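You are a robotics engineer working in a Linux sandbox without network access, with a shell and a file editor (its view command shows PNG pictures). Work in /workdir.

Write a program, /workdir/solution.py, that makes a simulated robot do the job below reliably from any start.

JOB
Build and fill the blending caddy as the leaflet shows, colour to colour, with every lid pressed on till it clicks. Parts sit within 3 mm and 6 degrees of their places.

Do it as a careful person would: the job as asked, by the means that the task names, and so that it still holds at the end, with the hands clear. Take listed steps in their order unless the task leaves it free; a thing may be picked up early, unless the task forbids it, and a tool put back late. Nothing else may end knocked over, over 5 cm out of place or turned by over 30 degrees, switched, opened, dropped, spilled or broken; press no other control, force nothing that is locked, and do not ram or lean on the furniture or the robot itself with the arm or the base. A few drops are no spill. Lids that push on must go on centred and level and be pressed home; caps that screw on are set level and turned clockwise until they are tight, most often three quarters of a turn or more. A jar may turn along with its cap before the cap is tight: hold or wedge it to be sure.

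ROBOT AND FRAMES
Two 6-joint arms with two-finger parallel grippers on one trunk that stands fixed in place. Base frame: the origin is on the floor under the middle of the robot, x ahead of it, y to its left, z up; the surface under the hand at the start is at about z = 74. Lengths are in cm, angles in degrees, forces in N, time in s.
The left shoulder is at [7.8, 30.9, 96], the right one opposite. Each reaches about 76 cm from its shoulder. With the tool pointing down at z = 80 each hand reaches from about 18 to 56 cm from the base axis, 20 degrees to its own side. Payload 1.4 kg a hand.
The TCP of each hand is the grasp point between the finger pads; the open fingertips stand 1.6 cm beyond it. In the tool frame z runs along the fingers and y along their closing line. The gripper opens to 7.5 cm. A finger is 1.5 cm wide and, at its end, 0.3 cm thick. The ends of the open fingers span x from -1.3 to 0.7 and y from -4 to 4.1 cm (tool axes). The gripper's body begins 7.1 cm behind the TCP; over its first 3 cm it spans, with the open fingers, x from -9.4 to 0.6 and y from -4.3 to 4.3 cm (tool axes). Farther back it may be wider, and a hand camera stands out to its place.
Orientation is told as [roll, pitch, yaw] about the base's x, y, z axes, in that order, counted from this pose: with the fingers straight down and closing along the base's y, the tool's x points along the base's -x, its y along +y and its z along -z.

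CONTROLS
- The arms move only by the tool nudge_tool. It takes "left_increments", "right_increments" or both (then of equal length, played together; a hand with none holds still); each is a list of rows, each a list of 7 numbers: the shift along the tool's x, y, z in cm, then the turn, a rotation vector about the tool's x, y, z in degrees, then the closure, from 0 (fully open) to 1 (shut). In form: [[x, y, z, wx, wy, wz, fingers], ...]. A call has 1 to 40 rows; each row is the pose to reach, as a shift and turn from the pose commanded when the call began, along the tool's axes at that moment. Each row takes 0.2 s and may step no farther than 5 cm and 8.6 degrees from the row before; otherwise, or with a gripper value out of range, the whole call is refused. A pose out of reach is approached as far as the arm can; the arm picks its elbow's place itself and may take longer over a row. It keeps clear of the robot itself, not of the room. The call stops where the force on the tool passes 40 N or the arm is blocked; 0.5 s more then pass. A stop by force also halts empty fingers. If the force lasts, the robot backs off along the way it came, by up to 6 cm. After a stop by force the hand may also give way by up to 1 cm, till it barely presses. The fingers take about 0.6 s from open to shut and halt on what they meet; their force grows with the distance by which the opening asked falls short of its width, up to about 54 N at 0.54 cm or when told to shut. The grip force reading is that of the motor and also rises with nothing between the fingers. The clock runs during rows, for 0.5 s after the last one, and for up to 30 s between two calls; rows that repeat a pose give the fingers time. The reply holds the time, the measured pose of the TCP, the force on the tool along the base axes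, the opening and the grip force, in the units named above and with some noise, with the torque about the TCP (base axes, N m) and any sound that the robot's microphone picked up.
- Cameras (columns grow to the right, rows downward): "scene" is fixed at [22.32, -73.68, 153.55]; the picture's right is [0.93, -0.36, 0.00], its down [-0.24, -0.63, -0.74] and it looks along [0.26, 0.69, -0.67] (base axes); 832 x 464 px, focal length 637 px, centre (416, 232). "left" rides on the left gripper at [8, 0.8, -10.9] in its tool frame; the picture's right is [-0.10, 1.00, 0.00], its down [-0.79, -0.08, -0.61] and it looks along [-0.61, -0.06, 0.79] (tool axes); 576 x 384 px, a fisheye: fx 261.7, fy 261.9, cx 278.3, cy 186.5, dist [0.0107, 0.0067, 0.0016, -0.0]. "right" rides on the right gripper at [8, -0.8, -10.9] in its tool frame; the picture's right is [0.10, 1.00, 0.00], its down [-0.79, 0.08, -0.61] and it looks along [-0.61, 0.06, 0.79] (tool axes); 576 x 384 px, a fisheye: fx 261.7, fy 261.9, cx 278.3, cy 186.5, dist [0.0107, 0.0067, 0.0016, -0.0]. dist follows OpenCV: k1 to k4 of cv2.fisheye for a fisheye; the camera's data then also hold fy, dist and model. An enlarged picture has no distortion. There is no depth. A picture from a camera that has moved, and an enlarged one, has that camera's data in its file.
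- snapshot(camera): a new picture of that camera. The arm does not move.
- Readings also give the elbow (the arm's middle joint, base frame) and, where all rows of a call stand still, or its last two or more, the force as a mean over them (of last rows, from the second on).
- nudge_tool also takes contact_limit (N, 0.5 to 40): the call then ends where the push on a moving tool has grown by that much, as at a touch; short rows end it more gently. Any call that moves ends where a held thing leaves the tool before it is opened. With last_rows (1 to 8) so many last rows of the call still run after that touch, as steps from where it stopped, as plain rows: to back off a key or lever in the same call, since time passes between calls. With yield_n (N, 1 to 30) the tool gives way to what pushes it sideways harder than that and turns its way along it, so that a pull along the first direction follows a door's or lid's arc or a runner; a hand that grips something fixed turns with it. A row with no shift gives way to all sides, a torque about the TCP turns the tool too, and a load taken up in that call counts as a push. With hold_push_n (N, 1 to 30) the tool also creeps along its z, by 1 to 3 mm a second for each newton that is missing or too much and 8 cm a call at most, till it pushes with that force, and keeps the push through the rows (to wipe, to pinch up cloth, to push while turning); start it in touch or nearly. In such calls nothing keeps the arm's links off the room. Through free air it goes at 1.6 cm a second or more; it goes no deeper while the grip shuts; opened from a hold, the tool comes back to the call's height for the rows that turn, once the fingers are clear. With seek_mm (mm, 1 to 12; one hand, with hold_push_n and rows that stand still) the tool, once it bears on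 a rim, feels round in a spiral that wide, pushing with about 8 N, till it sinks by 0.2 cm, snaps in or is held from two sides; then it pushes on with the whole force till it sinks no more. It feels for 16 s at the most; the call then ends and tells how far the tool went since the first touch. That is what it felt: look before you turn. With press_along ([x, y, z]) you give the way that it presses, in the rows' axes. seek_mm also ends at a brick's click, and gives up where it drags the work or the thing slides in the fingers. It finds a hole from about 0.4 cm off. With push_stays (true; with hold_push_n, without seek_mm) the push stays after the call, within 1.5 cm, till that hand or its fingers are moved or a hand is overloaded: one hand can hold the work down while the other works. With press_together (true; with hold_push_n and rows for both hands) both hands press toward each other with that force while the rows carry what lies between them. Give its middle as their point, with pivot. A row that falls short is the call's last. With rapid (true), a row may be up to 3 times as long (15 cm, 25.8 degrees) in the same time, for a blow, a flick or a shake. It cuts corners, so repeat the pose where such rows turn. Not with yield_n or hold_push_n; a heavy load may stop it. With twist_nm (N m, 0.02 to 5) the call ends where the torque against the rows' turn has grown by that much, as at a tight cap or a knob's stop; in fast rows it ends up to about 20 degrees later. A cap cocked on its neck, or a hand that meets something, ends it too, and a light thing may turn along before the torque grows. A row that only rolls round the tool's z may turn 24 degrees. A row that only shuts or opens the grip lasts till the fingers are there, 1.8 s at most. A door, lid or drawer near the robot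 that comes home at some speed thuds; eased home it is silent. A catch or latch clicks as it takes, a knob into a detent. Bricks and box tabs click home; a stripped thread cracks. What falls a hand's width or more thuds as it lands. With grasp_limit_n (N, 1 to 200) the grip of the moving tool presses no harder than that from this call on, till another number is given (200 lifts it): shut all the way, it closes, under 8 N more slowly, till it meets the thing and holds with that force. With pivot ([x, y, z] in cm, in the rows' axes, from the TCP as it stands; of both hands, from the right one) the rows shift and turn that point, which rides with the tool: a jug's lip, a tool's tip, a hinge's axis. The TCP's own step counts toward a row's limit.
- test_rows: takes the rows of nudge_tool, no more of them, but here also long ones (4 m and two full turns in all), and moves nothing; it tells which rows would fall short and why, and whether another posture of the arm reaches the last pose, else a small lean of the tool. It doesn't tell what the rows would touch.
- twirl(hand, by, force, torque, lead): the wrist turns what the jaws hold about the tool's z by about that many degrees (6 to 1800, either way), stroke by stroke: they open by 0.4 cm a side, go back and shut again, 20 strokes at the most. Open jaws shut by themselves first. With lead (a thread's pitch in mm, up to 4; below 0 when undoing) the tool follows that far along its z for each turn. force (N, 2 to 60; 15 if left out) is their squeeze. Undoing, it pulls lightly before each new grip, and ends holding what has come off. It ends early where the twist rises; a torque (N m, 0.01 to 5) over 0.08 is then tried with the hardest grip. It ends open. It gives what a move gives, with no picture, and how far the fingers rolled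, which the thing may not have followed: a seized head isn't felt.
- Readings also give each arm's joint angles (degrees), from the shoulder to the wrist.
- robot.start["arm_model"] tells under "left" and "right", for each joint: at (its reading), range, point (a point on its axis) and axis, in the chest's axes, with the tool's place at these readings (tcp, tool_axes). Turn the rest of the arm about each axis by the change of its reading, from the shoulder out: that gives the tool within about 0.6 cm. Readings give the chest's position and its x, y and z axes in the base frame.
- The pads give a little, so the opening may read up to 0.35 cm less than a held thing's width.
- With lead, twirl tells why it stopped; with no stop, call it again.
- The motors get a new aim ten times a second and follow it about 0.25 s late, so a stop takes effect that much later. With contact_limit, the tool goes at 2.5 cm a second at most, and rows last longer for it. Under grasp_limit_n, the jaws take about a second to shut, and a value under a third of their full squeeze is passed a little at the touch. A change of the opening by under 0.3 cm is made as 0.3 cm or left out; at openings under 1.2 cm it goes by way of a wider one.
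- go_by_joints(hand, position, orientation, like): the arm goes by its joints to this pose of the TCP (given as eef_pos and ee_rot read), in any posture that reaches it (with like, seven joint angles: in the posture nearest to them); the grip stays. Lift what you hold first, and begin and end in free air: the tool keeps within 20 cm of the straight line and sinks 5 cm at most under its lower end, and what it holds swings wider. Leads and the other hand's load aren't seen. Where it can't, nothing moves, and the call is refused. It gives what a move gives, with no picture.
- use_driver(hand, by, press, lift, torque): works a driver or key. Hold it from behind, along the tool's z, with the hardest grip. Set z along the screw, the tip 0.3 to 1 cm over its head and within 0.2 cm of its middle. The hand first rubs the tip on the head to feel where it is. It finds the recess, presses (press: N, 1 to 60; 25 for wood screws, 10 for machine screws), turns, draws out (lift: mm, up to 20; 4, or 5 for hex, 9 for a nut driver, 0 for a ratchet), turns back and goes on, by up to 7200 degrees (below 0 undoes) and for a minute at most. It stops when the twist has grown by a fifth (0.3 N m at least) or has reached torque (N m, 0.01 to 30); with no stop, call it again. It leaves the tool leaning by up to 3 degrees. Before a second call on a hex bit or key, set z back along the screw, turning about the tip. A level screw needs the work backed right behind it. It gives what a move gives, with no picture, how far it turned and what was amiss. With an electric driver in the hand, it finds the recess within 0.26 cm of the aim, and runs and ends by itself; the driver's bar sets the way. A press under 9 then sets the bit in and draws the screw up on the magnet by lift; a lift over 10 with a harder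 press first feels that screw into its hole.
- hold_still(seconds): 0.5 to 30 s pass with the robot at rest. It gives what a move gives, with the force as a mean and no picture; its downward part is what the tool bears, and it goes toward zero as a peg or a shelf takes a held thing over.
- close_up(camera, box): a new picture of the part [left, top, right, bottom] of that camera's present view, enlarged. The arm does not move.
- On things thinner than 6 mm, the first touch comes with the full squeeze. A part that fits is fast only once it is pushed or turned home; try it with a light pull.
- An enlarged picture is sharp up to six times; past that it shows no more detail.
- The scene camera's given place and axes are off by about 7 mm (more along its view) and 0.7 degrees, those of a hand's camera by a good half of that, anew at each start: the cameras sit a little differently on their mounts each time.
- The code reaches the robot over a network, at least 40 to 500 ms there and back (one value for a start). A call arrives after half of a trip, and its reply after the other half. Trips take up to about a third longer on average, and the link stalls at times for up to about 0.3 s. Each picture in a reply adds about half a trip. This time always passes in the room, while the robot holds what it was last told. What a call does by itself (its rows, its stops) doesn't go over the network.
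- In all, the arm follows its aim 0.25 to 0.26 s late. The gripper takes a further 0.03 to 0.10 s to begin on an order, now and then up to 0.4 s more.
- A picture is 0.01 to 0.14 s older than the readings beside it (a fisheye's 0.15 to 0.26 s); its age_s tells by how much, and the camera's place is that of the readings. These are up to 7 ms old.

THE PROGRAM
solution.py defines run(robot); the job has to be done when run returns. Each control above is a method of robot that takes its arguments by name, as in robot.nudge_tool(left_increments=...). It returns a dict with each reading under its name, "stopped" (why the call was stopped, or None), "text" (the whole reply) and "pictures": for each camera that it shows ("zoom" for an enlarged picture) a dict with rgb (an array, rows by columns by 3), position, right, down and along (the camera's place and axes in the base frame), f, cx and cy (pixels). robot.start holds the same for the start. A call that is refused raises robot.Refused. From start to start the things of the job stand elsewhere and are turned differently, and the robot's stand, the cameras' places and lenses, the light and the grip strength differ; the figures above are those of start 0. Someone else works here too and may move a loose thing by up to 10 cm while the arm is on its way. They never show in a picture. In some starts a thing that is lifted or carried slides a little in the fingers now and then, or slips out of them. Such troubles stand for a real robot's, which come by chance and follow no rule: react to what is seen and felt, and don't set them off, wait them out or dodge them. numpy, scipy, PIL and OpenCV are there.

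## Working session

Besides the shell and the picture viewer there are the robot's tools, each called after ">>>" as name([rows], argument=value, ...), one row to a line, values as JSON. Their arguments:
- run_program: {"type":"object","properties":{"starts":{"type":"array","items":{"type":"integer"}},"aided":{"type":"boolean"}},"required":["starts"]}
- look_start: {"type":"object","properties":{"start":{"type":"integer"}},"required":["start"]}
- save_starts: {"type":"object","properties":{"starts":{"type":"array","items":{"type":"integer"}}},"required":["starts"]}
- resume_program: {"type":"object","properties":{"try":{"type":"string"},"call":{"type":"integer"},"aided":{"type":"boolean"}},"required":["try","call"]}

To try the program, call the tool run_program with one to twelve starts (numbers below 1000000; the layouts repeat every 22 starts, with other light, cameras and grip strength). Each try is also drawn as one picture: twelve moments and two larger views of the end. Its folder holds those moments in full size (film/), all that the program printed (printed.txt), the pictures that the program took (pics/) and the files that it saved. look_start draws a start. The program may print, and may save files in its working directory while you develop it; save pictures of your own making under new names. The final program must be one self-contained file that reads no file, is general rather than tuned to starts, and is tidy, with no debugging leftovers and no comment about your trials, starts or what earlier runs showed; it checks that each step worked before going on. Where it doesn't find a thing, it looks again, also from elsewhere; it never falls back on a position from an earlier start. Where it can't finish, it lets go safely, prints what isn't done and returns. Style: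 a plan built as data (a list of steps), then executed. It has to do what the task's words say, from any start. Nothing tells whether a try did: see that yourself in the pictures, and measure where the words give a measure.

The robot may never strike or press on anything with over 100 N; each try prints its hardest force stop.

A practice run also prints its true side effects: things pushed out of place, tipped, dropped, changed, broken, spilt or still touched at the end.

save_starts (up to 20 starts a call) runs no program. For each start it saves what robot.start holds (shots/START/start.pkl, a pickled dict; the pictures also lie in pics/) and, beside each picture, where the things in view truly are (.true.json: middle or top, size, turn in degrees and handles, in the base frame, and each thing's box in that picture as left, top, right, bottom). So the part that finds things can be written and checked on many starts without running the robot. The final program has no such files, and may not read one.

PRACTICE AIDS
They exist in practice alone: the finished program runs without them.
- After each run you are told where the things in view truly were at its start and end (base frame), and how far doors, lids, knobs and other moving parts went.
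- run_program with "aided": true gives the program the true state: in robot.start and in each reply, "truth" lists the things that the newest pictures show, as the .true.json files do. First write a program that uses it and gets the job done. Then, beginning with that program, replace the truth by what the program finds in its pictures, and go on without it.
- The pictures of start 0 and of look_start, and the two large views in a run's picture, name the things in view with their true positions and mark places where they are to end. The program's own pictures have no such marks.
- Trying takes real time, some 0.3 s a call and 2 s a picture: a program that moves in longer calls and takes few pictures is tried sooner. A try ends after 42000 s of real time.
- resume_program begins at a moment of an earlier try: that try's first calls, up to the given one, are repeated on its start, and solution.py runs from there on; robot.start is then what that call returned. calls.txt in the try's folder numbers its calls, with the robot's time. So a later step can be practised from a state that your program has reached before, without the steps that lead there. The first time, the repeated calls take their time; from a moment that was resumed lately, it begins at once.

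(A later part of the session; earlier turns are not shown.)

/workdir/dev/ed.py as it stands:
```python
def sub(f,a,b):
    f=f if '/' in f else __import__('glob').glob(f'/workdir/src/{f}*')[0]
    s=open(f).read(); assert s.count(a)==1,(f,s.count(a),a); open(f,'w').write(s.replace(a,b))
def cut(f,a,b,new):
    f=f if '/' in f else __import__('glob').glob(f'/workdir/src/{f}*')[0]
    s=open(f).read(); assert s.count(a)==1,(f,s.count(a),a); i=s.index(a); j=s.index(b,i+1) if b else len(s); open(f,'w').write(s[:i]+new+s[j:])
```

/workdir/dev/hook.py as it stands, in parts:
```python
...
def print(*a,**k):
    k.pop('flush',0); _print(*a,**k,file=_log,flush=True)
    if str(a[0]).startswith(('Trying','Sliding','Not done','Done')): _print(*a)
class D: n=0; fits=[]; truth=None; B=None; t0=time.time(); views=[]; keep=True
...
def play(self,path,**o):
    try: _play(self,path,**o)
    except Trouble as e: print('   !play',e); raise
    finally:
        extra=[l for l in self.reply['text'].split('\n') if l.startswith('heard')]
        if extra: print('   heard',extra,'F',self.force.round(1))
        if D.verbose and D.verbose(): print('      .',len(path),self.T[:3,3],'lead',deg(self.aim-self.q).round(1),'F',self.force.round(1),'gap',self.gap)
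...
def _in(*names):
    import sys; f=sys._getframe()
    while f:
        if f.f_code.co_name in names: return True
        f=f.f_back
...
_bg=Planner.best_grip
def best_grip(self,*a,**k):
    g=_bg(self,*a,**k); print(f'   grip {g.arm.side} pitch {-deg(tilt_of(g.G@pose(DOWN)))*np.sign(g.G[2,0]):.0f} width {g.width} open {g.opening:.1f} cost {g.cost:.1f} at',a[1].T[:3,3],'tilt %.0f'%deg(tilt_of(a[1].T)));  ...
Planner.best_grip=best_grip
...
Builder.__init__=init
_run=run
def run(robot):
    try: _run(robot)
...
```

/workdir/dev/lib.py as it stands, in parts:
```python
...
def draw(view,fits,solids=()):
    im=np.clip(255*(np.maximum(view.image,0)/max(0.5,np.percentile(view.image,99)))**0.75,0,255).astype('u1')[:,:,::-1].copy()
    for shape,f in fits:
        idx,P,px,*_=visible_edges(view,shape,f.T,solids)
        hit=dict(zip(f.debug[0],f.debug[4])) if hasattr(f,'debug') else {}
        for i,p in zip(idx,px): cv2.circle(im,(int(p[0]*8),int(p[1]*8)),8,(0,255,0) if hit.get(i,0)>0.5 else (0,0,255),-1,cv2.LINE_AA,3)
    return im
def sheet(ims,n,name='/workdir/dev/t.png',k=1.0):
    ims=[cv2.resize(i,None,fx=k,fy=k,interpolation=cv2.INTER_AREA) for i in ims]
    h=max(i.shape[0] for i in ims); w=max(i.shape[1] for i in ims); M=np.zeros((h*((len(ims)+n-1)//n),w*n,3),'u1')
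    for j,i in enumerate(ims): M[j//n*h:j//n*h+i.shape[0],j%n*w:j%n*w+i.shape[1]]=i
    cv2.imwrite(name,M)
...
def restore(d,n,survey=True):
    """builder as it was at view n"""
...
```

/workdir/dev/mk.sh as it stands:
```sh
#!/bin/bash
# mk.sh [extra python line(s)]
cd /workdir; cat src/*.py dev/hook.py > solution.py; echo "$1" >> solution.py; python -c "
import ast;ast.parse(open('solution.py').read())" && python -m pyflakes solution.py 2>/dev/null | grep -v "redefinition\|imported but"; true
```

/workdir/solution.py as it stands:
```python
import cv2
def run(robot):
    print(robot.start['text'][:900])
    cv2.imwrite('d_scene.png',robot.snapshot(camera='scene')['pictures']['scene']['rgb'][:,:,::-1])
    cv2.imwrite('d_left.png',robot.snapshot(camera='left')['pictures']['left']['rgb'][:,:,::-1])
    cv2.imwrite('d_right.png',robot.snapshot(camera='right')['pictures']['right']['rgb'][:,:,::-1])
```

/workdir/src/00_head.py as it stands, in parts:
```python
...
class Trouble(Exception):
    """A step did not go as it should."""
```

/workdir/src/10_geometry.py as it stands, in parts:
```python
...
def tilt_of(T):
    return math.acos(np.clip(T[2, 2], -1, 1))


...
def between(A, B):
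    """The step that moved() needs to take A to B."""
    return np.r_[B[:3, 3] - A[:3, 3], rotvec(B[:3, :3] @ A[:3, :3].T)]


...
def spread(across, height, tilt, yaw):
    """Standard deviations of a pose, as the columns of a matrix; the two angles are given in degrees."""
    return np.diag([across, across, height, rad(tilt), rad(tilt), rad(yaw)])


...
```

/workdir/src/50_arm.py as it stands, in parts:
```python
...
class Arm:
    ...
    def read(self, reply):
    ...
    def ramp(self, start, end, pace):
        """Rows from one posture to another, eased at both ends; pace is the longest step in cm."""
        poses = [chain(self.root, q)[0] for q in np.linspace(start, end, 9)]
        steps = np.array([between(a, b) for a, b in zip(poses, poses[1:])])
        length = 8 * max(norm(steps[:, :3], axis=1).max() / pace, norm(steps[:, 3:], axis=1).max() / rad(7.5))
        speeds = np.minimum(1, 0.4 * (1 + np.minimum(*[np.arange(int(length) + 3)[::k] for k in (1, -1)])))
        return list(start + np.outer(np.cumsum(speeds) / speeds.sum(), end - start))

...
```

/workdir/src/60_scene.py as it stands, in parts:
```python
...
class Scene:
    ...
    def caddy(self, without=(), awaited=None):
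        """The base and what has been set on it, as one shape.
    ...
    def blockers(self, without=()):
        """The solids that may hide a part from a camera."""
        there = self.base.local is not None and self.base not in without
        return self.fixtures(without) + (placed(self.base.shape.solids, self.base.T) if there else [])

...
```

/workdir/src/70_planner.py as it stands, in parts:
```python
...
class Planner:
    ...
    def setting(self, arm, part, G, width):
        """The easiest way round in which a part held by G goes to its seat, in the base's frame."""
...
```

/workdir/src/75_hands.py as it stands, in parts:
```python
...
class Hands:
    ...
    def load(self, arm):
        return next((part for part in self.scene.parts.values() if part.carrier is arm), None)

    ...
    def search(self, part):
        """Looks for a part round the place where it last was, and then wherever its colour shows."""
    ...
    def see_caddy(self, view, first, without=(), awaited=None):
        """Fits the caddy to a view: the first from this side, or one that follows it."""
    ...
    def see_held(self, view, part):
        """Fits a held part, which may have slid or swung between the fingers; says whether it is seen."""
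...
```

```bash
cd /workdir/dev; cat > h2.py <<'E'
from lib import *
ims=[]
for d,n in (('021_start12',95),('021_start12',96),('021_start12',98),('021_start12',99)):
    B,v=restore(d,n,False); a=B.arm; p=B.load(a); a.look=lambda pts:v; T0=p.T; t=time.process_time()
    try: r=B.see_held(v,p)
    except Trouble as e: r=e
    f=fit(v,p.shape,p.T,spread(.01,.01,.1,.1),B.scene.blockers(),False,glare=.3)
    print(d,n,r,f.share,f.count,deg(tilt_of(p.T)),between(T0,p.T),time.process_time()-t); ims.append(draw(v,[(p.shape,f)],B.scene.blockers()))
for d,n in (('021_start3',13),('021_start3',15),('021_start12',103)):
    B,v=restore(d,n,False); T0=B.base.T; t=time.process_time()
    try: r=B.see_caddy(v,True)
    except Trouble as e: r=e
    c=B.scene.caddy(); f=fit(v,c,B.base.T,spread(.01,.01,.1,.1),(),False)
    print(d,n,r,f.share,f.count,between(T0,B.base.T)*(1,1,1,57,57,57),time.process_time()-t); ims.append(draw(v,[(c,f)]))
sheet(ims,4,k=.7)
E
python h2.py
```

```text
021_start12 95 the first upright has shifted in the hand 0.7850791316409156 83.21838795393705 39.91543852345094 [ 1.11  -3.399  0.375 -0.644 -0.17   0.001] 1.2993549889999998
021_start12 96 the first upright has shifted in the hand 0.8805050639846166 133.83676972566172 42.83790852599017 [ 1.256 -5.846 -0.021 -0.751 -0.16  -0.011] 1.2198651870000004
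021_start12 98 the first upright has shifted in the hand 0.9073866775631905 136.10800163447857 41.066515839144714 [ 1.143 -5.519 -0.153 -0.719 -0.15  -0.001] 1.216711053
021_start12 99 the first upright has shifted in the hand 0.9376934611490954 100.3332003429532 44.51302749568891 [-2.843 -5.854  0.383 -0.689  0.333  0.004] 1.1477954529999996
021_start3 13 the base is not where it was 0.059210499057383105 26.295382631383838 [0. 0. 0. 0. 0. 0.] 0.35111705000000004
021_start3 15 None 0.9472363091316711 410.7121912764013 [-2.091  1.628 -0.002  1.253  0.042  0.141] 0.21065574300000023
021_start12 103 the base is not where it was 0.4898991396606322 167.47691988438368 [0. 0. 0. 0. 0. 0.] 0.4583022999999997
```

View /workdir/dev/t.png

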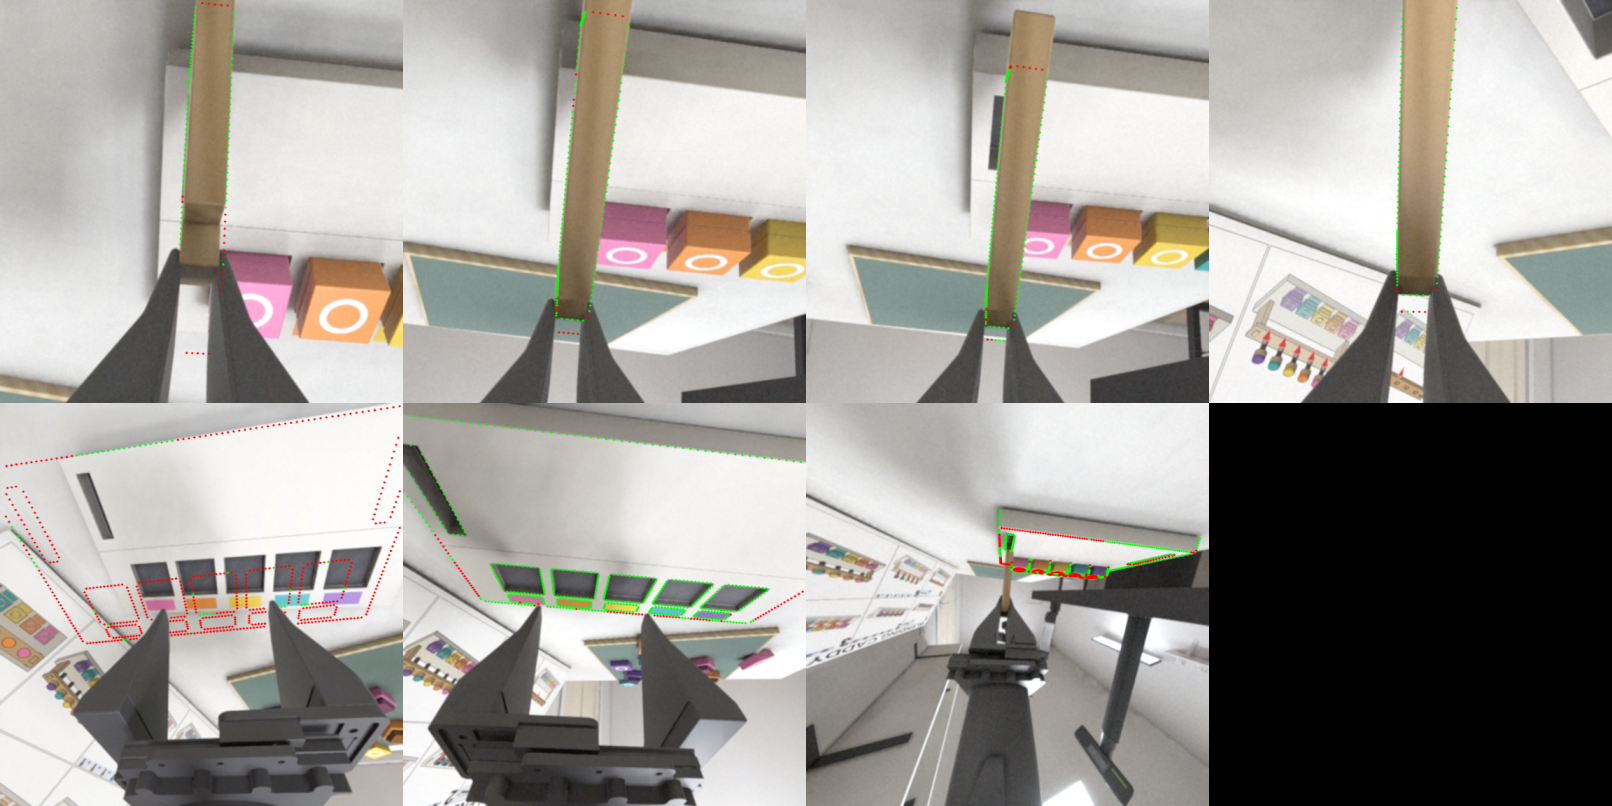

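```bash
cd /workdir/dev; python - <<'E'
from ed import *
sub('/workdir/dev/hook.py','''g=_bg(self,*a,**k); print(f'   grip {g.arm.side}''','''t=time.process_time(); g=_bg(self,*a,**k)
    if g is None: print('   no grip',a[1].T[:3,3],'tilt %.0f'%deg(tilt_of(a[1].T)),'cpu %.1f'%(time.process_time()-t)); return g
    print(f'   grip {"" if g.direct else "REGRIP "}set {self.setting(g.arm,a[1],g.G,g.width).cost:.1f} cpu {time.process_time()-t:.1f} {g.arm.side}''')
sub('/workdir/dev/hook.py','''_run=run
''','''D.drop=0; D.dropped=set(); D.quiet=False
_swing=Arm.swing
def swing(self,postures,pace=3.5,rest=2):
    p=D.B.load(self) if hasattr(D.B,'scene') else None
    if not hasattr(D,'rng'): D.rng=np.random.default_rng(int(abs(self.robot.start['left_eef_pos'][0])*100)+getattr(D,'seed',0))
    if p and p.name not in D.dropped and _in('insert'):
        D.dropped.add(p.name)
        if D.rng.random()<D.drop*(2 if p.kind in(UPRIGHT,RAIL) else 1):
            path=[]
            for q in postures: path+=self.ramp(path[-1] if path else self.aim,q,pace)
            k=int(D.rng.integers(1,len(path)+1)); self.play(path[:k])
            self.closure=max(0,1-(self.gap+1.5)/OPEN); self.play((path[k:]+path[-1:]*3)[:2]); self.play([self.aim]*3); self.closure=1.0
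            print('DROP',p.name,'from',p.middle,'at',k,'of',len(path))
            raise Trouble('TEST DROP')
    return _swing(self,postures,pace,rest)
Arm.swing=swing
_perform=perform
def perform(builder,step):
    ok=_perform(builder,step)
    if not ok: print('Not done STEP',step.words)
    if not ok and D.drop:
        builder.setbacks=0; _perform(builder,LAST_STEP)
    return ok or bool(D.drop)
_run=run
''')
sub('/workdir/dev/hook.py','''    if str(a[0]).startswith(('Trying','Sliding','Not done','Done')): _print(*a)''','''    if str(a[0]).startswith(('Not done','Done') if D.quiet else ('Trying','Sliding','Not done','Done')): _print(*a)''')
E
cd ..; dev/mk.sh "D.drop=0.3; D.quiet=True"
```

```text
(no output)
```

>>> run_program(starts=[0,1,2,3,4,5,7,8,10,11], aided=true)

```text
start 0: the program ran to its end; ended at 4462 s after 1765 calls; force stops 0; side effects: none; picture: runs/023_start0/film.png
truly, at the start (base frame, cm): caddy base middle [52.0, 0.7, 75.0], turned -89.0 degrees; pink ink cube middle [50.4, 25.3, 75.9], turned 83.0 degrees; pink mini blender middle [56.5, -30.9, 80.0], turned -90.0 degrees; orange ink cube middle [41.2, 36.4, 75.9], turned 30.0 degrees; orange mini blender middle [56.5, -17.1, 80.0], turned -90.0 degrees; yellow ink cube middle [56.1, 32.3, 75.9], turned -114.0 degrees; yellow mini blender middle [56.5, -35.5, 80.0], turned -90.0 degrees; teal ink cube middle [37.5, 21.4, 75.9], turned -100.0 degrees; teal mini blender middle [56.5, -21.7, 80.0], turned -90.0 degrees; purple ink cube middle [47.5, 37.3, 75.9], turned 176.0 degrees; purple mini blender middle [56.5, -26.3, 80.0], turned -90.0 degrees; wooden upright middle [47.5, -20.3, 79.3], turned -90.0 degrees; wooden upright middle [47.5, -32.3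, 79.3], turned -90.0 degrees; tool rail middle [39.2, -26.3, 76.2], turned -90.0 degrees; pink lid middle [52.8, 17.7, 75.4], turned 115.0 degrees; orange lid middle [43.3, 20.4, 75.4], turned 145.0 degrees
truly, at the end (base frame, cm): caddy base middle [33.9, 1.3, 75.0], turned -86.0 degrees; pink ink cube middle [30.4, 9.5, 76.4], turned 94.0 degrees; pink mini blender middle [78.3, -21.8, 75.1], turned -23.0 degrees; orange ink cube middle [30.7, 5.4, 76.4], turned -86.0 degrees; orange mini blender middle [37.1, 5.9, 81.8], turned -49.0 degrees; yellow ink cube middle [31.0, 1.1, 76.4], turned -176.0 degrees; yellow mini blender middle [37.3, 1.7, 81.8], turned -27.0 degrees; teal ink cube middle [31.2, -3.0, 76.4], turned -176.0 degrees; teal mini blender middle [37.6, -2.5, 81.8], turned -50.0 degrees; purple ink cube middle [31.6, -7.3, 76.4], turned 4.0 degrees; purple mini blender middle [37.9, -6.9, 81.8], turned -107.0 degrees; wooden upright middle [38.0, -9.6, 79.1], turned 94.0 degrees; wooden upright middle [36.4, 12.8, 79.1], turned -86.0 degrees; tool rail middle [37.3, 1.6, 82.8], turned -86.0 degrees; pink lid middle [30.4, 9.5, 77.4], turned 94.0 degrees; orange lid middle [30.7, 5.4, 77.4], turned 94.0 degrees
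Not done STEP hang the pink blender in the rail
Not done STEP look the caddy over
Done: the caddy is built and filled.

start 1: the program ran to its end; ended at 3121 s after 1510 calls; force stops 3, the hardest at 44 N; side effects: none; picture: runs/023_start1/film.png
truly, at the start (base frame, cm): caddy base middle [50.0, 13.2, 75.0], turned -160.0 degrees; pink ink cube middle [46.7, 37.0, 75.9], turned 12.0 degrees; pink mini blender middle [57.5, -19.5, 80.0], turned -99.0 degrees; orange ink cube middle [50.0, 43.6, 75.9], turned -133.0 degrees; orange mini blender middle [59.7, -5.9, 80.0], turned -99.0 degrees; yellow ink cube middle [60.9, 42.1, 75.9], turned -110.0 degrees; yellow mini blender middle [56.7, -24.1, 80.0], turned -99.0 degrees; teal ink cube middle [41.8, 30.7, 75.9], turned -14.0 degrees; teal mini blender middle [59.0, -10.4, 80.0], turned -99.0 degrees; purple ink cube middle [39.7, 39.6, 75.9], turned -75.0 degrees; purple mini blender middle [58.2, -15.0, 80.0], turned -99.0 degrees; wooden upright middle [50.3, -7.6, 79.3], turned -99.0 degrees; wooden upright middle [48.4, -19.4, 79.3], turned -99.0 degrees; tool rail middle [41.2, -12.1, 76.2], turned -99.0 degrees; pink lid middle [56.7, 31.0, 75.4], turned -97.0 degrees; orange lid middle [58.7, 47.8, 75.4], turned 96.0 degrees
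truly, at the end (base frame, cm): caddy base middle [38.6, 9.5, 75.0], turned -178.0 degrees; pink ink cube middle [47.0, 12.6, 76.4], turned 2.0 degrees; pink mini blender middle [47.2, 6.3, 81.8], turned -21.0 degrees; orange ink cube middle [42.7, 12.5, 76.4], turned -179.0 degrees; orange mini blender middle [42.8, 6.3, 81.8], turned -122.0 degrees; yellow ink cube middle [38.5, 12.4, 76.4], turned -89.0 degrees; yellow mini blender middle [46.2, 2.6, 76.3], turned -73.0 degrees; teal ink cube middle [34.4, 12.2, 76.4], turned -88.0 degrees; teal mini blender middle [34.4, 6.0, 81.8], turned -84.0 degrees; purple ink cube middle [30.2, 12.1, 76.4], turned -88.0 degrees; purple mini blender middle [30.2, 5.9, 81.8], turned -81.0 degrees; wooden upright middle [27.4, 5.9, 79.1], turned 2.0 degrees; wooden upright middle [49.8, 6.5, 79.1], turned 2.0 degrees; tool rail middle [38.7, 6.2, 82.8], turned -179.0 degrees; pink lid middle [47.0, 12.6, 77.4], turned -88.0 degrees; orange lid middle [42.7, 12.5, 77.4], turned 91.0 degrees
Not done STEP hang the yellow blender in the rail
Not done STEP look the caddy over
Done: the caddy is built and filled.

start 2: the program ran to its end; ended at 9031 s after 3902 calls; force stops 0; side effects: none; picture: runs/023_start2/film.png
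truly, at the start (base frame, cm): caddy base middle [51.7, 4.9, 75.0], turned -158.0 degrees; pink ink cube middle [34.9, 21.9, 75.5], turned -57.0 degrees; pink mini blender middle [57.5, -27.4, 80.0], turned -96.0 degrees; orange ink cube middle [50.6, 44.6, 75.9], turned -141.0 degrees; orange mini blender middle [59.0, -13.7, 80.0], turned -96.0 degrees; yellow ink cube middle [55.9, 34.1, 75.9], turned -177.0 degrees; yellow mini blender middle [57.0, -32.0, 80.0], turned -96.0 degrees; teal ink cube middle [43.1, 47.0, 75.9], turned -129.0 degrees; teal mini blender middle [58.5, -18.2, 80.0], turned -96.0 degrees; purple ink cube middle [45.0, 36.5, 75.9], turned 147.0 degrees; purple mini blender middle [58.0, -22.8, 80.0], turned -96.0 degrees; wooden upright middle [49.7, -15.9, 79.3], turned -96.0 degrees; wooden upright middle [48.4, -27.8, 79.3], turned -96.0 degrees; tool rail middle [40.8, -20.9, 76.2], turned -96.0 degrees; pink lid middle [56.0, 26.3, 75.4], turned -95.0 degrees; orange lid middle [43.5, 25.4, 75.4], turned -58.0 degrees
truly, at the end (base frame, cm): caddy base middle [39.0, 1.2, 75.0], turned -177.0 degrees; pink ink cube middle [47.3, 4.6, 76.4], turned 3.0 degrees; pink mini blender middle [50.0, -5.0, 76.7], turned 67.0 degrees; orange ink cube middle [43.0, 4.4, 76.4], turned -87.0 degrees; orange mini blender middle [32.3, -6.6, 76.4], turned -84.0 degrees; yellow ink cube middle [38.9, 4.1, 76.4], turned -86.0 degrees; yellow mini blender middle [30.3, -14.1, 75.1], turned -2.0 degrees; teal ink cube middle [34.8, 3.9, 76.4], turned 93.0 degrees; teal mini blender middle [34.1, 1.4, 78.3], turned -161.0 degrees; purple ink cube middle [30.5, 3.7, 76.4], turned 93.0 degrees; purple mini blender middle [38.2, -1.8, 77.1],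 turned -67.0 degrees; wooden upright middle [50.4, -1.5, 79.1], turned -177.0 degrees; wooden upright middle [28.0, -2.6, 79.1], turned 3.0 degrees; tool rail middle [39.8, -7.4, 75.1], turned -177.0 degrees; pink lid middle [47.3, 4.6, 77.4], turned -87.0 degrees; orange lid middle [43.0, 4.4, 77.4], turned -88.0 degrees
Not done STEP lay the rail on the uprights
Not done STEP hang the pink blender in the rail
Not done STEP hang the orange blender in the rail
Not done STEP hang the yellow blender in the rail
Not done STEP hang the teal blender in the rail
Not done STEP hang the purple blender in the rail
Not done STEP look the caddy over
Done: the caddy is built and filled.

start 3: the program ran to its end; ended at 2176 s after 1117 calls; force stops 0; side effects: none; picture: runs/023_start3/film.png
truly, at the start (base frame, cm): caddy base middle [50.3, 6.2, 75.0], turned 158.0 degrees; pink ink cube middle [43.2, 32.1, 75.9], turned -63.0 degrees; pink mini blender middle [55.0, -29.9, 80.0], turned -103.0 degrees; orange ink cube middle [41.0, 40.7, 75.9], turned -110.0 degrees; orange mini blender middle [58.1, -16.5, 80.0], turned -103.0 degrees; yellow ink cube middle [51.4, 47.1, 75.9], turned -3.0 degrees; yellow mini blender middle [53.9, -34.4, 80.0], turned -103.0 degrees; teal ink cube middle [50.6, 29.3, 75.9], turned 155.0 degrees; teal mini blender middle [57.0, -21.0, 80.0], turned -103.0 degrees; purple ink cube middle [54.8, 39.1, 75.9], turned -21.0 degrees; purple mini blender middle [56.0, -25.5, 80.0], turned -103.0 degrees; wooden upright middle [48.6, -17.6, 79.3], turned -103.0 degrees; wooden upright middle [45.9, -29.3, 79.3], turned -103.0 degrees; tool rail middle [39.1, -21.6, 76.2], turned -103.0 degrees; pink lid middle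 [35.8, 31.7, 75.4], turned 151.0 degrees; orange lid middle [50.3, 23.5, 75.4], turned 79.0 degrees
truly, at the end (base frame, cm): caddy base middle [39.8, 5.7, 75.0], turned 144.0 degrees; pink ink cube middle [48.3, 3.2, 76.4], turned -126.0 degrees; pink mini blender middle [44.8, -1.9, 81.8], turned -62.0 degrees; orange ink cube middle [44.9, 5.5, 76.4], turned -126.0 degrees; orange mini blender middle [41.4, 0.6, 81.8], turned -87.0 degrees; yellow ink cube middle [41.5, 8.0, 76.4], turned -36.0 degrees; yellow mini blender middle [38.1, 3.1, 81.8], turned -46.0 degrees; teal mini blender middle [34.7, 5.6, 81.8], turned -63.0 degrees; purple ink cube middle [34.7, 13.0, 76.4], turned -36.0 degrees; purple mini blender middle [31.3, 8.1, 81.8], turned -45.0 degrees; wooden upright middle [28.8, 9.7, 79.1], turned -36.0 degrees; wooden upright middle [46.9, -3.5, 79.1], turned 144.0 degrees; tool rail middle [37.9, 3.1, 82.8], turned 144.0 degrees; pink lid middle [48.3, 3.2, 77.4], turned 54.0 degrees; orange lid middle [44.9, 5.5, 77.4], turned 144.0 degrees; yellow lid middle [41.5, 8.0, 77.4], turned -36.0 degrees
Done: the caddy is built and filled.

start 4: the program ran to its end; ended at 4591 s after 1778 calls; force stops 2, the hardest at 45 N; side effects: none; picture: runs/023_start4/film.png
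truly, at the start (base frame, cm): caddy base middle [49.6, -3.7, 75.0], turned -97.0 degrees; pink ink cube middle [51.5, 36.9, 75.9], turned -68.0 degrees; pink mini blender middle [57.3, -43.5, 80.0], turned -97.0 degrees; orange ink cube middle [38.5, 29.6, 75.9], turned -10.0 degrees; orange mini blender middle [59.1, -29.8, 80.0], turned -97.0 degrees; yellow ink cube middle [41.9, 15.5, 75.9], turned -113.0 degrees; yellow mini blender middle [56.7, -48.1, 80.0], turned -97.0 degrees; teal ink cube middle [44.5, 35.5, 75.9], turned -163.0 degrees; teal mini blender middle [58.5, -34.4, 80.0], turned -97.0 degrees; purple ink cube middle [34.5, 23.9, 75.5], turned 18.0 degrees; purple mini blender middle [57.9, -38.9, 80.0], turned -97.0 degrees; wooden upright middle [49.7, -31.8, 79.3], turned -97.0 degrees; wooden upright middle [48.2, -43.7, 79.3], turned -97.0 degrees; tool rail middle [40.7, -36.7, 76.2], turned -97.0 degrees; pink lid middle [54.1, 15.1, 75.4], turned -130.0 degrees; orange lid middle [37.0, 38.0, 75.1], turned 106.0 degrees
truly, at the end (base frame, cm): caddy base middle [32.5, -3.9, 75.0], turned -91.0 degrees; pink ink cube middle [29.8, 4.5, 76.4], turned -91.0 degrees; pink mini blender middle [79.5, -63.6, 75.1], turned -162.0 degrees; orange ink cube middle [29.6, 0.4, 76.4], turned -91.0 degrees; orange mini blender middle [35.9, 0.2, 81.8], turned -45.0 degrees; yellow ink cube middle [31.6, -2.9, 77.0], turned 101.0 degrees; yellow mini blender middle [35.9, -3.9, 81.8], turned -38.0 degrees; teal ink cube middle [29.5, -8.1, 76.4], turned 89.0 degrees; teal mini blender middle [35.8, -8.1, 81.8], turned -67.0 degrees; purple ink cube middle [29.5, -12.3, 76.4], turned -1.0 degrees; purple mini blender middle [35.7, -12.2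, 81.8], turned -68.0 degrees; wooden upright middle [36.1, 7.3, 79.1], turned -91.0 degrees; wooden upright middle [35.7, -15.1, 79.1], turned -91.0 degrees; tool rail middle [35.9, -3.9, 82.8], turned 89.0 degrees; pink lid middle [29.8, 4.5, 77.4], turned -91.0 degrees; orange lid middle [29.6, 0.4, 77.4], turned 0.0 degrees
Not done STEP set the yellow ink cube in its pocket
Not done STEP press the yellow lid on
Not done STEP hang the pink blender in the rail
Not done STEP look the caddy over
Not done STEP take the hands clear
Done: the caddy is built and filled.

start 5: the program ran to its end; ended at 3013 s after 1408 calls; force stops 0; side effects: none; picture: runs/023_start5/film.png
truly, at the start (base frame, cm): caddy base middle [39.7, 11.2, 75.0], turned -86.0 degrees; pink ink cube middle [31.9, 32.1, 75.9], turned -50.0 degrees; pink mini blender middle [45.8, -28.2, 80.0], turned -105.0 degrees; orange ink cube middle [26.3, 43.6, 75.9], turned 69.0 degrees; orange mini blender middle [49.4, -14.9, 80.0], turned -105.0 degrees; yellow ink cube middle [39.6, 35.1, 75.9], turned 71.0 degrees; yellow mini blender middle [44.6, -32.7, 80.0], turned -105.0 degrees; teal ink cube middle [36.6, 51.5, 75.9], turned 101.0 degrees; teal mini blender middle [48.2, -19.3, 80.0], turned -105.0 degrees; purple ink cube middle [35.6, 40.8, 75.9], turned 63.0 degrees; purple mini blender middle [47.0, -23.8, 80.0], turned -105.0 degrees; wooden upright middle [39.9, -15.6, 79.3], turned -105.0 degrees; wooden upright middle [36.8, -27.2, 79.3], turned -105.0 degrees; tool rail middle [30.3, -19.2, 76.2], turned -105.0 degrees; pink lid middle [50.3, 31.6, 75.4], turned -147.0 degrees; orange lid middle [42.5, 27.9, 75.4], turned 84.0 degrees
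truly, at the end (base frame, cm): caddy base middle [28.8, 8.2, 75.0], turned -88.0 degrees; pink ink cube middle [25.6, 16.5, 76.4], turned -88.0 degrees; pink mini blender middle [32.0, 16.8, 81.8], turned -26.0 degrees; orange ink cube middle [25.7, 12.4, 76.4], turned 2.0 degrees; orange mini blender middle [32.0, 12.7, 81.8], turned -49.0 degrees; yellow ink cube middle [25.9, 8.1, 76.4], turned 2.0 degrees; yellow mini blender middle [32.1, 8.3, 81.8], turned -64.0 degrees; teal ink cube middle [26.1, 4.0, 76.4], turned 2.0 degrees; teal mini blender middle [32.3, 4.0, 81.8], turned -57.0 degrees; purple ink cube middle [26.2, -0.2, 76.4], turned -88.0 degrees; purple mini blender middle [32.5, -0.1, 81.8], turned -62.0 degrees; wooden upright middle [31.8, 19.5, 79.1], turned -88.0 degrees; wooden upright middle [32.5, -2.9, 79.1], turned 92.0 degrees; tool rail middle [32.2, 8.3, 82.8], turned -88.0 degrees; pink lid middle [25.6, 16.5, 77.4], turned 92.0 degrees; orange lid middle [25.7, 12.4, 77.4], turned 2.0 degrees
Not done STEP press the purple lid on
Not done STEP look the caddy over
Done: the caddy is built and filled.

start 7: the program ran to its end; ended at 5485 s after 2773 calls; force stops 0; side effects: none; picture: runs/023_start7/film.png
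truly, at the start (base frame, cm): caddy base middle [47.3, 7.2, 75.0], turned -92.0 degrees; pink ink cube middle [53.3, 48.5, 75.8], turned 39.0 degrees; pink mini blender middle [52.5, -33.8, 80.0], turned -104.0 degrees; orange ink cube middle [36.6, 39.2, 75.9], turned 45.0 degrees; orange mini blender middle [56.0, -20.4, 80.0], turned -104.0 degrees; yellow ink cube middle [51.0, 38.3, 75.9], turned -86.0 degrees; yellow mini blender middle [51.4, -38.3, 80.0], turned -104.0 degrees; teal ink cube middle [30.9, 22.8, 75.8], turned 44.0 degrees; teal mini blender middle [54.8, -24.9, 80.0], turned -104.0 degrees; purple ink cube middle [28.0, 39.0, 75.0], turned -102.0 degrees; purple mini blender middle [53.7, -29.4, 80.0], turned -104.0 degrees; wooden upright middle [46.4, -21.3, 79.3], turned -104.0 degrees; wooden upright middle [43.5, -32.9, 79.3], turned -104.0 degrees; tool rail middle [36.9, -25.1, 76.2], turned -104.0 degrees; pink lid middle [54.3, 27.2, 75.4], turned -97.0 degrees; orange lid middle [43.5, 26.0, 75.4], turned -85.0 degrees
truly, at the end (base frame, cm): caddy base middle [32.3, 1.7, 75.0], turned -78.0 degrees; pink ink cube middle [27.6, 9.3, 76.4], turned -78.0 degrees; pink mini blender middle [35.1, 7.7, 79.1], turned 4.0 degrees; orange ink cube middle [28.5, 5.3, 76.4], turned -78.0 degrees; orange mini blender middle [35.8, -50.2, 75.1], turned -131.0 degrees; yellow ink cube middle [29.5, 1.1, 76.4], turned -168.0 degrees; yellow mini blender middle [51.7, -14.4, 75.1], turned -126.0 degrees; teal ink cube middle [30.4, -2.9, 76.4], turned -78.0 degrees; teal mini blender middle [41.6, 7.3, 75.1], turned -107.0 degrees; purple ink cube middle [31.2, -7.1, 76.4], turned 102.0 degrees; purple mini blender middle [50.0, -12.5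, 75.1], turned -120.0 degrees; wooden upright middle [33.1, 13.4, 79.1], turned -78.0 degrees; wooden upright middle [50.6, -21.5, 76.1], turned 166.0 degrees; tool rail middle [35.6, 0.7, 76.5], turned -78.0 degrees; orange lid middle [28.5, 5.3, 77.4], turned -78.0 degrees; yellow lid middle [29.5, 1.1, 77.4], turned -168.0 degrees
Not done STEP stand the second upright in its slot
Not done STEP lay the rail on the uprights
Not done STEP hang the pink blender in the rail
Not done STEP hang the orange blender in the rail
Not done STEP hang the yellow blender in the rail
Not done STEP hang the teal blender in the rail
Not done STEP hang the purple blender in the rail
Not done STEP look the caddy over
Not done STEP take the hands clear
Done: the caddy is built and filled.

start 8: the program ran to its end; ended at 3781 s after 1697 calls; force stops 0; side effects: bc purple tool on the floor; picture: runs/023_start8/film.png
truly, at the start (base frame, cm): caddy base middle [39.8, -1.9, 75.0], turned -164.0 degrees; pink ink cube middle [34.7, 43.4, 75.7], turned -24.0 degrees; pink mini blender middle [45.8, -36.7, 80.0], turned -105.0 degrees; orange ink cube middle [26.9, 38.7, 75.9], turned -66.0 degrees; orange mini blender middle [49.4, -23.3, 80.0], turned -105.0 degrees; yellow ink cube middle [39.8, 40.5, 75.9], turned 89.0 degrees; yellow mini blender middle [44.6, -41.1, 80.0], turned -105.0 degrees; teal ink cube middle [29.9, 21.1, 75.9], turned -96.0 degrees; teal mini blender middle [48.2, -27.8, 80.0], turned -105.0 degrees; purple ink cube middle [28.6, 29.5, 75.9], turned 149.0 degrees; purple mini blender middle [47.0, -32.2, 80.0], turned -105.0 degrees; wooden upright middle [39.9, -24.1, 79.3], turned -105.0 degrees; wooden upright middle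 [36.7, -35.7, 79.3], turned -105.0 degrees; tool rail middle [30.3, -27.7, 76.2], turned -105.0 degrees; pink lid middle [47.1, 22.0, 75.4], turned -128.0 degrees; orange lid middle [39.4, 18.1, 75.4], turned 4.0 degrees
truly, at the end (base frame, cm): caddy base middle [36.4, -4.4, 75.0], turned -163.0 degrees; pink ink cube middle [43.6, 0.8, 76.4], turned -163.0 degrees; pink mini blender middle [45.4, -5.0, 81.8], turned -64.0 degrees; orange ink cube middle [39.6, -0.4, 76.4], turned -73.0 degrees; orange mini blender middle [41.4, -6.5, 81.8], turned -139.0 degrees; yellow ink cube middle [35.5, -1.6, 76.4], turned 18.0 degrees; yellow mini blender middle [37.4, -7.5, 81.8], turned -43.0 degrees; teal ink cube middle [31.5, -2.9, 76.4], turned -163.0 degrees; teal mini blender middle [33.3, -8.7, 81.8], turned -58.0 degrees; purple ink cube middle [27.5, -4.1, 76.4], turned 17.0 degrees; purple mini blender middle [31.3, -0.9, 1.1], turned -22.0 degrees; wooden upright middle [48.1, -4.3, 79.1], turned -163.0 degrees; wooden upright middle [26.7, -10.8, 79.1], turned 17.0 degrees; tool rail middle [37.4, -7.6, 82.8], turned -163.0 degrees; pink lid middle [43.6, 0.8, 77.4], turned -73.0 degrees; orange lid middle [39.6, -0.4, 77.4], turned -73.0 degrees
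Not done STEP hang the purple blender in the rail
Not done STEP look the caddy over
Done: the caddy is built and filled.

start 10: the program ran to its end; ended at 2430 s after 1163 calls; force stops 0; side effects: none; picture: runs/023_start10/film.png
truly, at the start (base frame, cm): caddy base middle [49.1, 1.7, 75.0], turned -102.0 degrees; pink ink cube middle [47.9, 24.6, 75.9], turned -100.0 degrees; pink mini blender middle [51.5, -30.9, 80.0], turned -90.0 degrees; orange ink cube middle [43.5, 39.1, 75.9], turned 94.0 degrees; orange mini blender middle [51.5, -17.1, 80.0], turned -90.0 degrees; yellow ink cube middle [53.7, 33.7, 75.9], turned -89.0 degrees; yellow mini blender middle [51.5, -35.5, 80.0], turned -90.0 degrees; teal ink cube middle [40.7, 21.4, 75.9], turned 101.0 degrees; teal mini blender middle [51.5, -21.7, 80.0], turned -90.0 degrees; purple ink cube middle [30.1, 35.2, 75.0], turned -87.0 degrees; purple mini blender middle [51.5, -26.3, 80.0], turned -90.0 degrees; wooden upright middle [42.5, -20.3, 79.3], turned -90.0 degrees; wooden upright middle [42.5, -32.3, 79.3], turned -90.0 degrees; tool rail middle [34.2, -26.3, 76.2], turned -90.0 degrees; pink lid middle [55.6, 19.7, 75.4], turned 126.0 degrees; orange lid middle [36.8, 26.7, 75.4], turned 173.0 degrees
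truly, at the end (base frame, cm): caddy base middle [30.4, 1.3, 75.0], turned -88.0 degrees; pink ink cube middle [27.2, 9.5, 76.4], turned -178.0 degrees; pink mini blender middle [33.4, 9.9, 81.8], turned -12.0 degrees; orange ink cube middle [27.3, 5.4, 76.4], turned 2.0 degrees; orange mini blender middle [33.6, 5.8, 81.8], turned -60.0 degrees; yellow ink cube middle [27.6, 1.2, 76.4], turned -178.0 degrees; yellow mini blender middle [33.7, 1.5, 81.8], turned -35.0 degrees; teal ink cube middle [27.6, -3.1, 76.4], turned -88.0 degrees; teal mini blender middle [33.7, -2.7, 81.8], turned -51.0 degrees; purple ink cube middle [27.8, -7.2, 76.4], turned 92.0 degrees; purple mini blender middle [33.9, -7.1, 81.8], turned -67.0 degrees; wooden upright middle [33.3, 12.6, 79.1], turned -88.0 degrees; wooden upright middle [34.1, -9.8, 79.1], turned -88.0 degrees; tool rail middle [33.7, 1.4, 82.8], turned -88.0 degrees; pink lid middle [27.2, 9.5, 77.4], turned 2.0 degrees; orange lid middle [27.3, 5.4, 77.4], turned 92.0 degrees
Done: the caddy is built and filled.

start 11: the program ran to its end; ended at 5301 s after 2185 calls; force stops 0; side effects: none; picture: runs/023_start11/film.png
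truly, at the start (base frame, cm): caddy base middle [49.7, 11.6, 75.0], turned -82.0 degrees; pink ink cube middle [43.0, 37.3, 75.9], turned -86.0 degrees; pink mini blender middle [52.2, -25.4, 80.0], turned -96.0 degrees; orange ink cube middle [31.3, 44.7, 75.9], turned 79.0 degrees; orange mini blender middle [53.5, -11.6, 80.0], turned -96.0 degrees; yellow ink cube middle [54.1, 39.2, 75.9], turned -117.0 degrees; yellow mini blender middle [51.7, -29.9, 80.0], turned -96.0 degrees; teal ink cube middle [35.7, 30.3, 75.9], turned -46.0 degrees; teal mini blender middle [53.1, -16.2, 80.0], turned -96.0 degrees; purple ink cube middle [36.5, 43.4, 75.9], turned 166.0 degrees; purple mini blender middle [52.6, -20.8, 80.0], turned -96.0 degrees; wooden upright middle [44.2, -13.9, 79.3], turned -96.0 degrees; wooden upright middle [43.1, -25.9, 79.3], turned -96.0 degrees; tool rail middle [35.4, -19.1, 76.2], turned -96.0 degrees; pink lid middle [33.8, 36.5, 75.4], turned 126.0 degrees; orange lid middle [30.3, 51.8, 75.2], turned -128.0 degrees
truly, at the end (base frame, cm): caddy base middle [31.3, 7.3, 75.0], turned -82.0 degrees; pink ink cube middle [27.3, 15.2, 76.4], turned 8.0 degrees; pink mini blender middle [70.6, -1.0, 75.2], turned -54.0 degrees; orange ink cube middle [27.9, 11.1, 76.4], turned 8.0 degrees; orange mini blender middle [35.2, 12.7, 82.3], turned -86.0 degrees; yellow ink cube middle [28.4, 7.0, 76.4], turned 98.0 degrees; yellow mini blender middle [35.6, 8.4, 82.3], turned -28.0 degrees; teal ink cube middle [28.9, 2.7, 76.4], turned -173.0 degrees; teal mini blender middle [36.3, 4.4, 82.3], turned -57.0 degrees; purple ink cube middle [29.5, -1.3, 76.4], turned 98.0 degrees; purple mini blender middle [24.7, -16.4, 75.1], turned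 162.0 degrees; wooden upright middle [36.7, -3.0, 79.5], turned -82.0 degrees; wooden upright middle [33.7, 19.2, 79.5], turned -82.0 degrees; tool rail middle [35.8, 8.5, 83.2], turned -82.0 degrees; pink lid middle [27.3, 15.2, 77.4], turned 97.0 degrees; orange lid middle [27.9, 11.1, 77.4], turned 98.0 degrees
Not done STEP press the yellow lid on
Not done STEP lay the rail on the uprights
Not done STEP hang the pink blender in the rail
Not done STEP hang the yellow blender in the rail
Not done STEP hang the purple blender in the rail
Not done STEP look the caddy over
Done: the caddy is built and filled.
```

```bash
cd /workdir; cat > dev/drops.py <<'E'
import sys,glob,re
for d in sorted(glob.glob(f'/workdir/runs/{sys.argv[1]}_*'),key=lambda d:int(d.split('start')[1])):
    L=open(d+'/log.txt').read().split('\n'); print(d.split('/')[-1],L[-2][:50])
    marks=[i for i,l in enumerate(L) if l.startswith('DROP') or (l.startswith('Trying') and 'left the tool' in l)]
    for i in marks:
        w=L[i+1] if L[i].startswith('DROP') else L[i]; step=re.match(r'Trying to (.*?):',w)[1]
        name=re.sub(r'.*?the (\w+ ?(ink cube|lid|upright|blender)?).*',r'\1',step).replace('ink ','').strip()
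        o=[]; ok=True
        for l in L[i+1:]:
            m=re.match(r'(insert|press|pick|lay_down|search|review) (.*) t=',l)
            if m and m[2]!=name: break
            if l.startswith('Not done'): ok=False; break
            if m: o.append({'insert':'I','press':'P','pick':'k','lay_down':'L','search':'s','review':'r'}[m[1]])
            if l.startswith('Trying'): o.append('!')
            m=re.search(r'recognise.* (\d\.\d+)/.*?tilt (\d+).*TRUE \[(.*?)\] tilt (\d+)',l)
            if m and len(o)<3: o.append(f'({m[1]} t{m[2]}/T{m[4]})')
        print('   ','real' if not L[i].startswith('DROP') else '    ',i+1,name,'OK ' if ok else 'BAD',''.join(o)[:110])
E
python dev/drops.py 023
```

```text
023_start0 END t=4462 real=4411 cpu=377
         84 purple cube OK  !s(0.90 t176/T180)kLkI!LkLkLkLkI
         279 second upright OK  !s(0.87 t90/T0)kI
         320 pblender OK  !
         535 purple blender OK  !s(0.87 t80/T82)kI
023_start1 END t=3121 real=3745 cpu=442
         24 orange cube OK  !s(0.79 t177/T0)k!sk!L!LkI
         95 teal cube OK  !s(0.82 t175/T16)k!sk!LkI!LkI
         202 orange lid OK  !s(1.00 t0/T0)kIP
         232 yellow lid OK  !skIP
         305 first upright OK  !s(0.76 t94/T90)kLkLkLkI
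         409 orange blender OK  !s(1.00 t24/T0)kI
         435 yellow blender BAD !s(0.63 t80/T61)k!sk!sk!sk!sk!sk!s!s!sk!sk!sk!
023_start2 END t=9031 real=9270 cpu=782
         28 orange cube OK  !s(0.94 t13/T15)kI
    real 60 yellow cube OK  s(0.99 t3/T0)kI
         83 teal cube OK  !s(0.40 t2/T123)kLkLkI
         254 first upright OK  !s(0.42 t3/T0)k!s!sk!sk!s!skLkI
         365 rail BAD !s(0.49 t2/T0)!sk!s!s!s!s!s!s!s!s!sk!
         1197 purple blender BAD !s(0.18 t2/T82)!s!s!s!s!s!s!s!s!s!s!
023_start3 END t=2176 real=2640 cpu=370
         28 orange cube OK  !s(0.74 t159/T12)k!sk!k!sk!sk!sk!skLkI
         142 teal cube OK  !s(0.90 t177/T0)k!skLkI
         183 purple cube OK  !s(0.80 t3/T0)k!kI
    real 242 orange lid OK  s(1.00 t6/T0)kIP
         342 first upright OK  !s(0.80 t97/T99)kLkI
023_start4 END t=4590 real=4865 cpu=617
         48 yellow cube BAD !s(0.50 t88/T0)k!sk!sk!sk!sk!sk!sk!sk!sk!sk!k!
         179 purple cube OK  !s(0.78 t1/T0)kI
         208 plid OK  !
         238 orange lid OK  !s(0.99 t16/T0)kIP
         412 purple lid OK  !skIP
         442 first upright OK  !s(0.50 t91/T0)k!skI!I
         528 second upright OK  !I!LkI
         565 rail OK  !s(0.12 t8/T0)!s!s!s!sk!k!skI
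023_start5 END t=3013 real=3266 cpu=271
         77 purple cube OK  !s(0.92 t179/T0)kLkI
         181 teal lid OK  !skIP
         211 purple lid BAD !sk!s!sk!s!s!sk!sk!s!sk!sk!s!
         362 second upright OK  !s(0.85 t88/T90)kI!LkI
         476 purple blender OK  !s(0.75 t90/T82)k!LkI
023_start7 END t=5485 real=6098 cpu=507
         73 purple cube OK  !s(0.74 t98/T0)kI
         226 second upright BAD !s(0.86 t96/T99)k!sk!sk!sk!sk!sk!sk!sk!sk!sk!sk!
         299 rail BAD !s(0.73 t0/T0)kI!s!s!sk!sk!sk!sk!s!s!s!s!
         699 yellow blender BAD !s(0.60 t21/T30)k!skI!skI!sk!sk!sk!sk!sk!sk!sk!
         834 teal blender BAD !s(0.35 t2/T93)kI!I!LkI!sk!sk!sk!sk!sk!sk!sk!
023_start8 END t=3781 real=3916 cpu=449
         65 teal cube OK  !s(0.93 t179/T0)k!skLkI
         115 purple cube OK  !s(0.75 t179/T0)k!skLkI
         158 plid OK  !
         302 rail OK  !s(1.00 t4/T175)kI
         358 orange blender OK  !s(0.77 t83/T82)kLkI
         420 purple blender BAD !s(0.46 t83/T82)k!s!sk!s!s!sk!s!s!sk!s!s!
023_start10 END t=2430 real=2840 cpu=268
         61 teal cube OK  !s(0.57 t126/T16)k!sk!sk!sk!sk!sk!sk!sk!sk!LkI
         293 first upright OK  !I!sk!skI!skLkLkLkI
         377 second upright OK  !s(0.98 t1/T0)kI
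023_start11 END t=5301 real=5351 cpu=669
         9 pcube OK  !
         145 yellow lid BAD !sk!sk!sk!sk!sk!sk!sk!sk!sk!sk!sk!
         316 rail BAD !s(0.60 t15/T20)!sk!sk!sk!sk!sk!s!sk!s!sk!sk!
         439 pblender OK  !
         614 yellow blender BAD !s(0.59 t19/T0)k!sk!sk!sk!sk!s!sk!sk!sk!sk!sk!
         744 purple blender BAD !s(0.78 t85/T98)kI!LkI!I!LkI!I!LkI!I!LkI!I!LkI!I!
```

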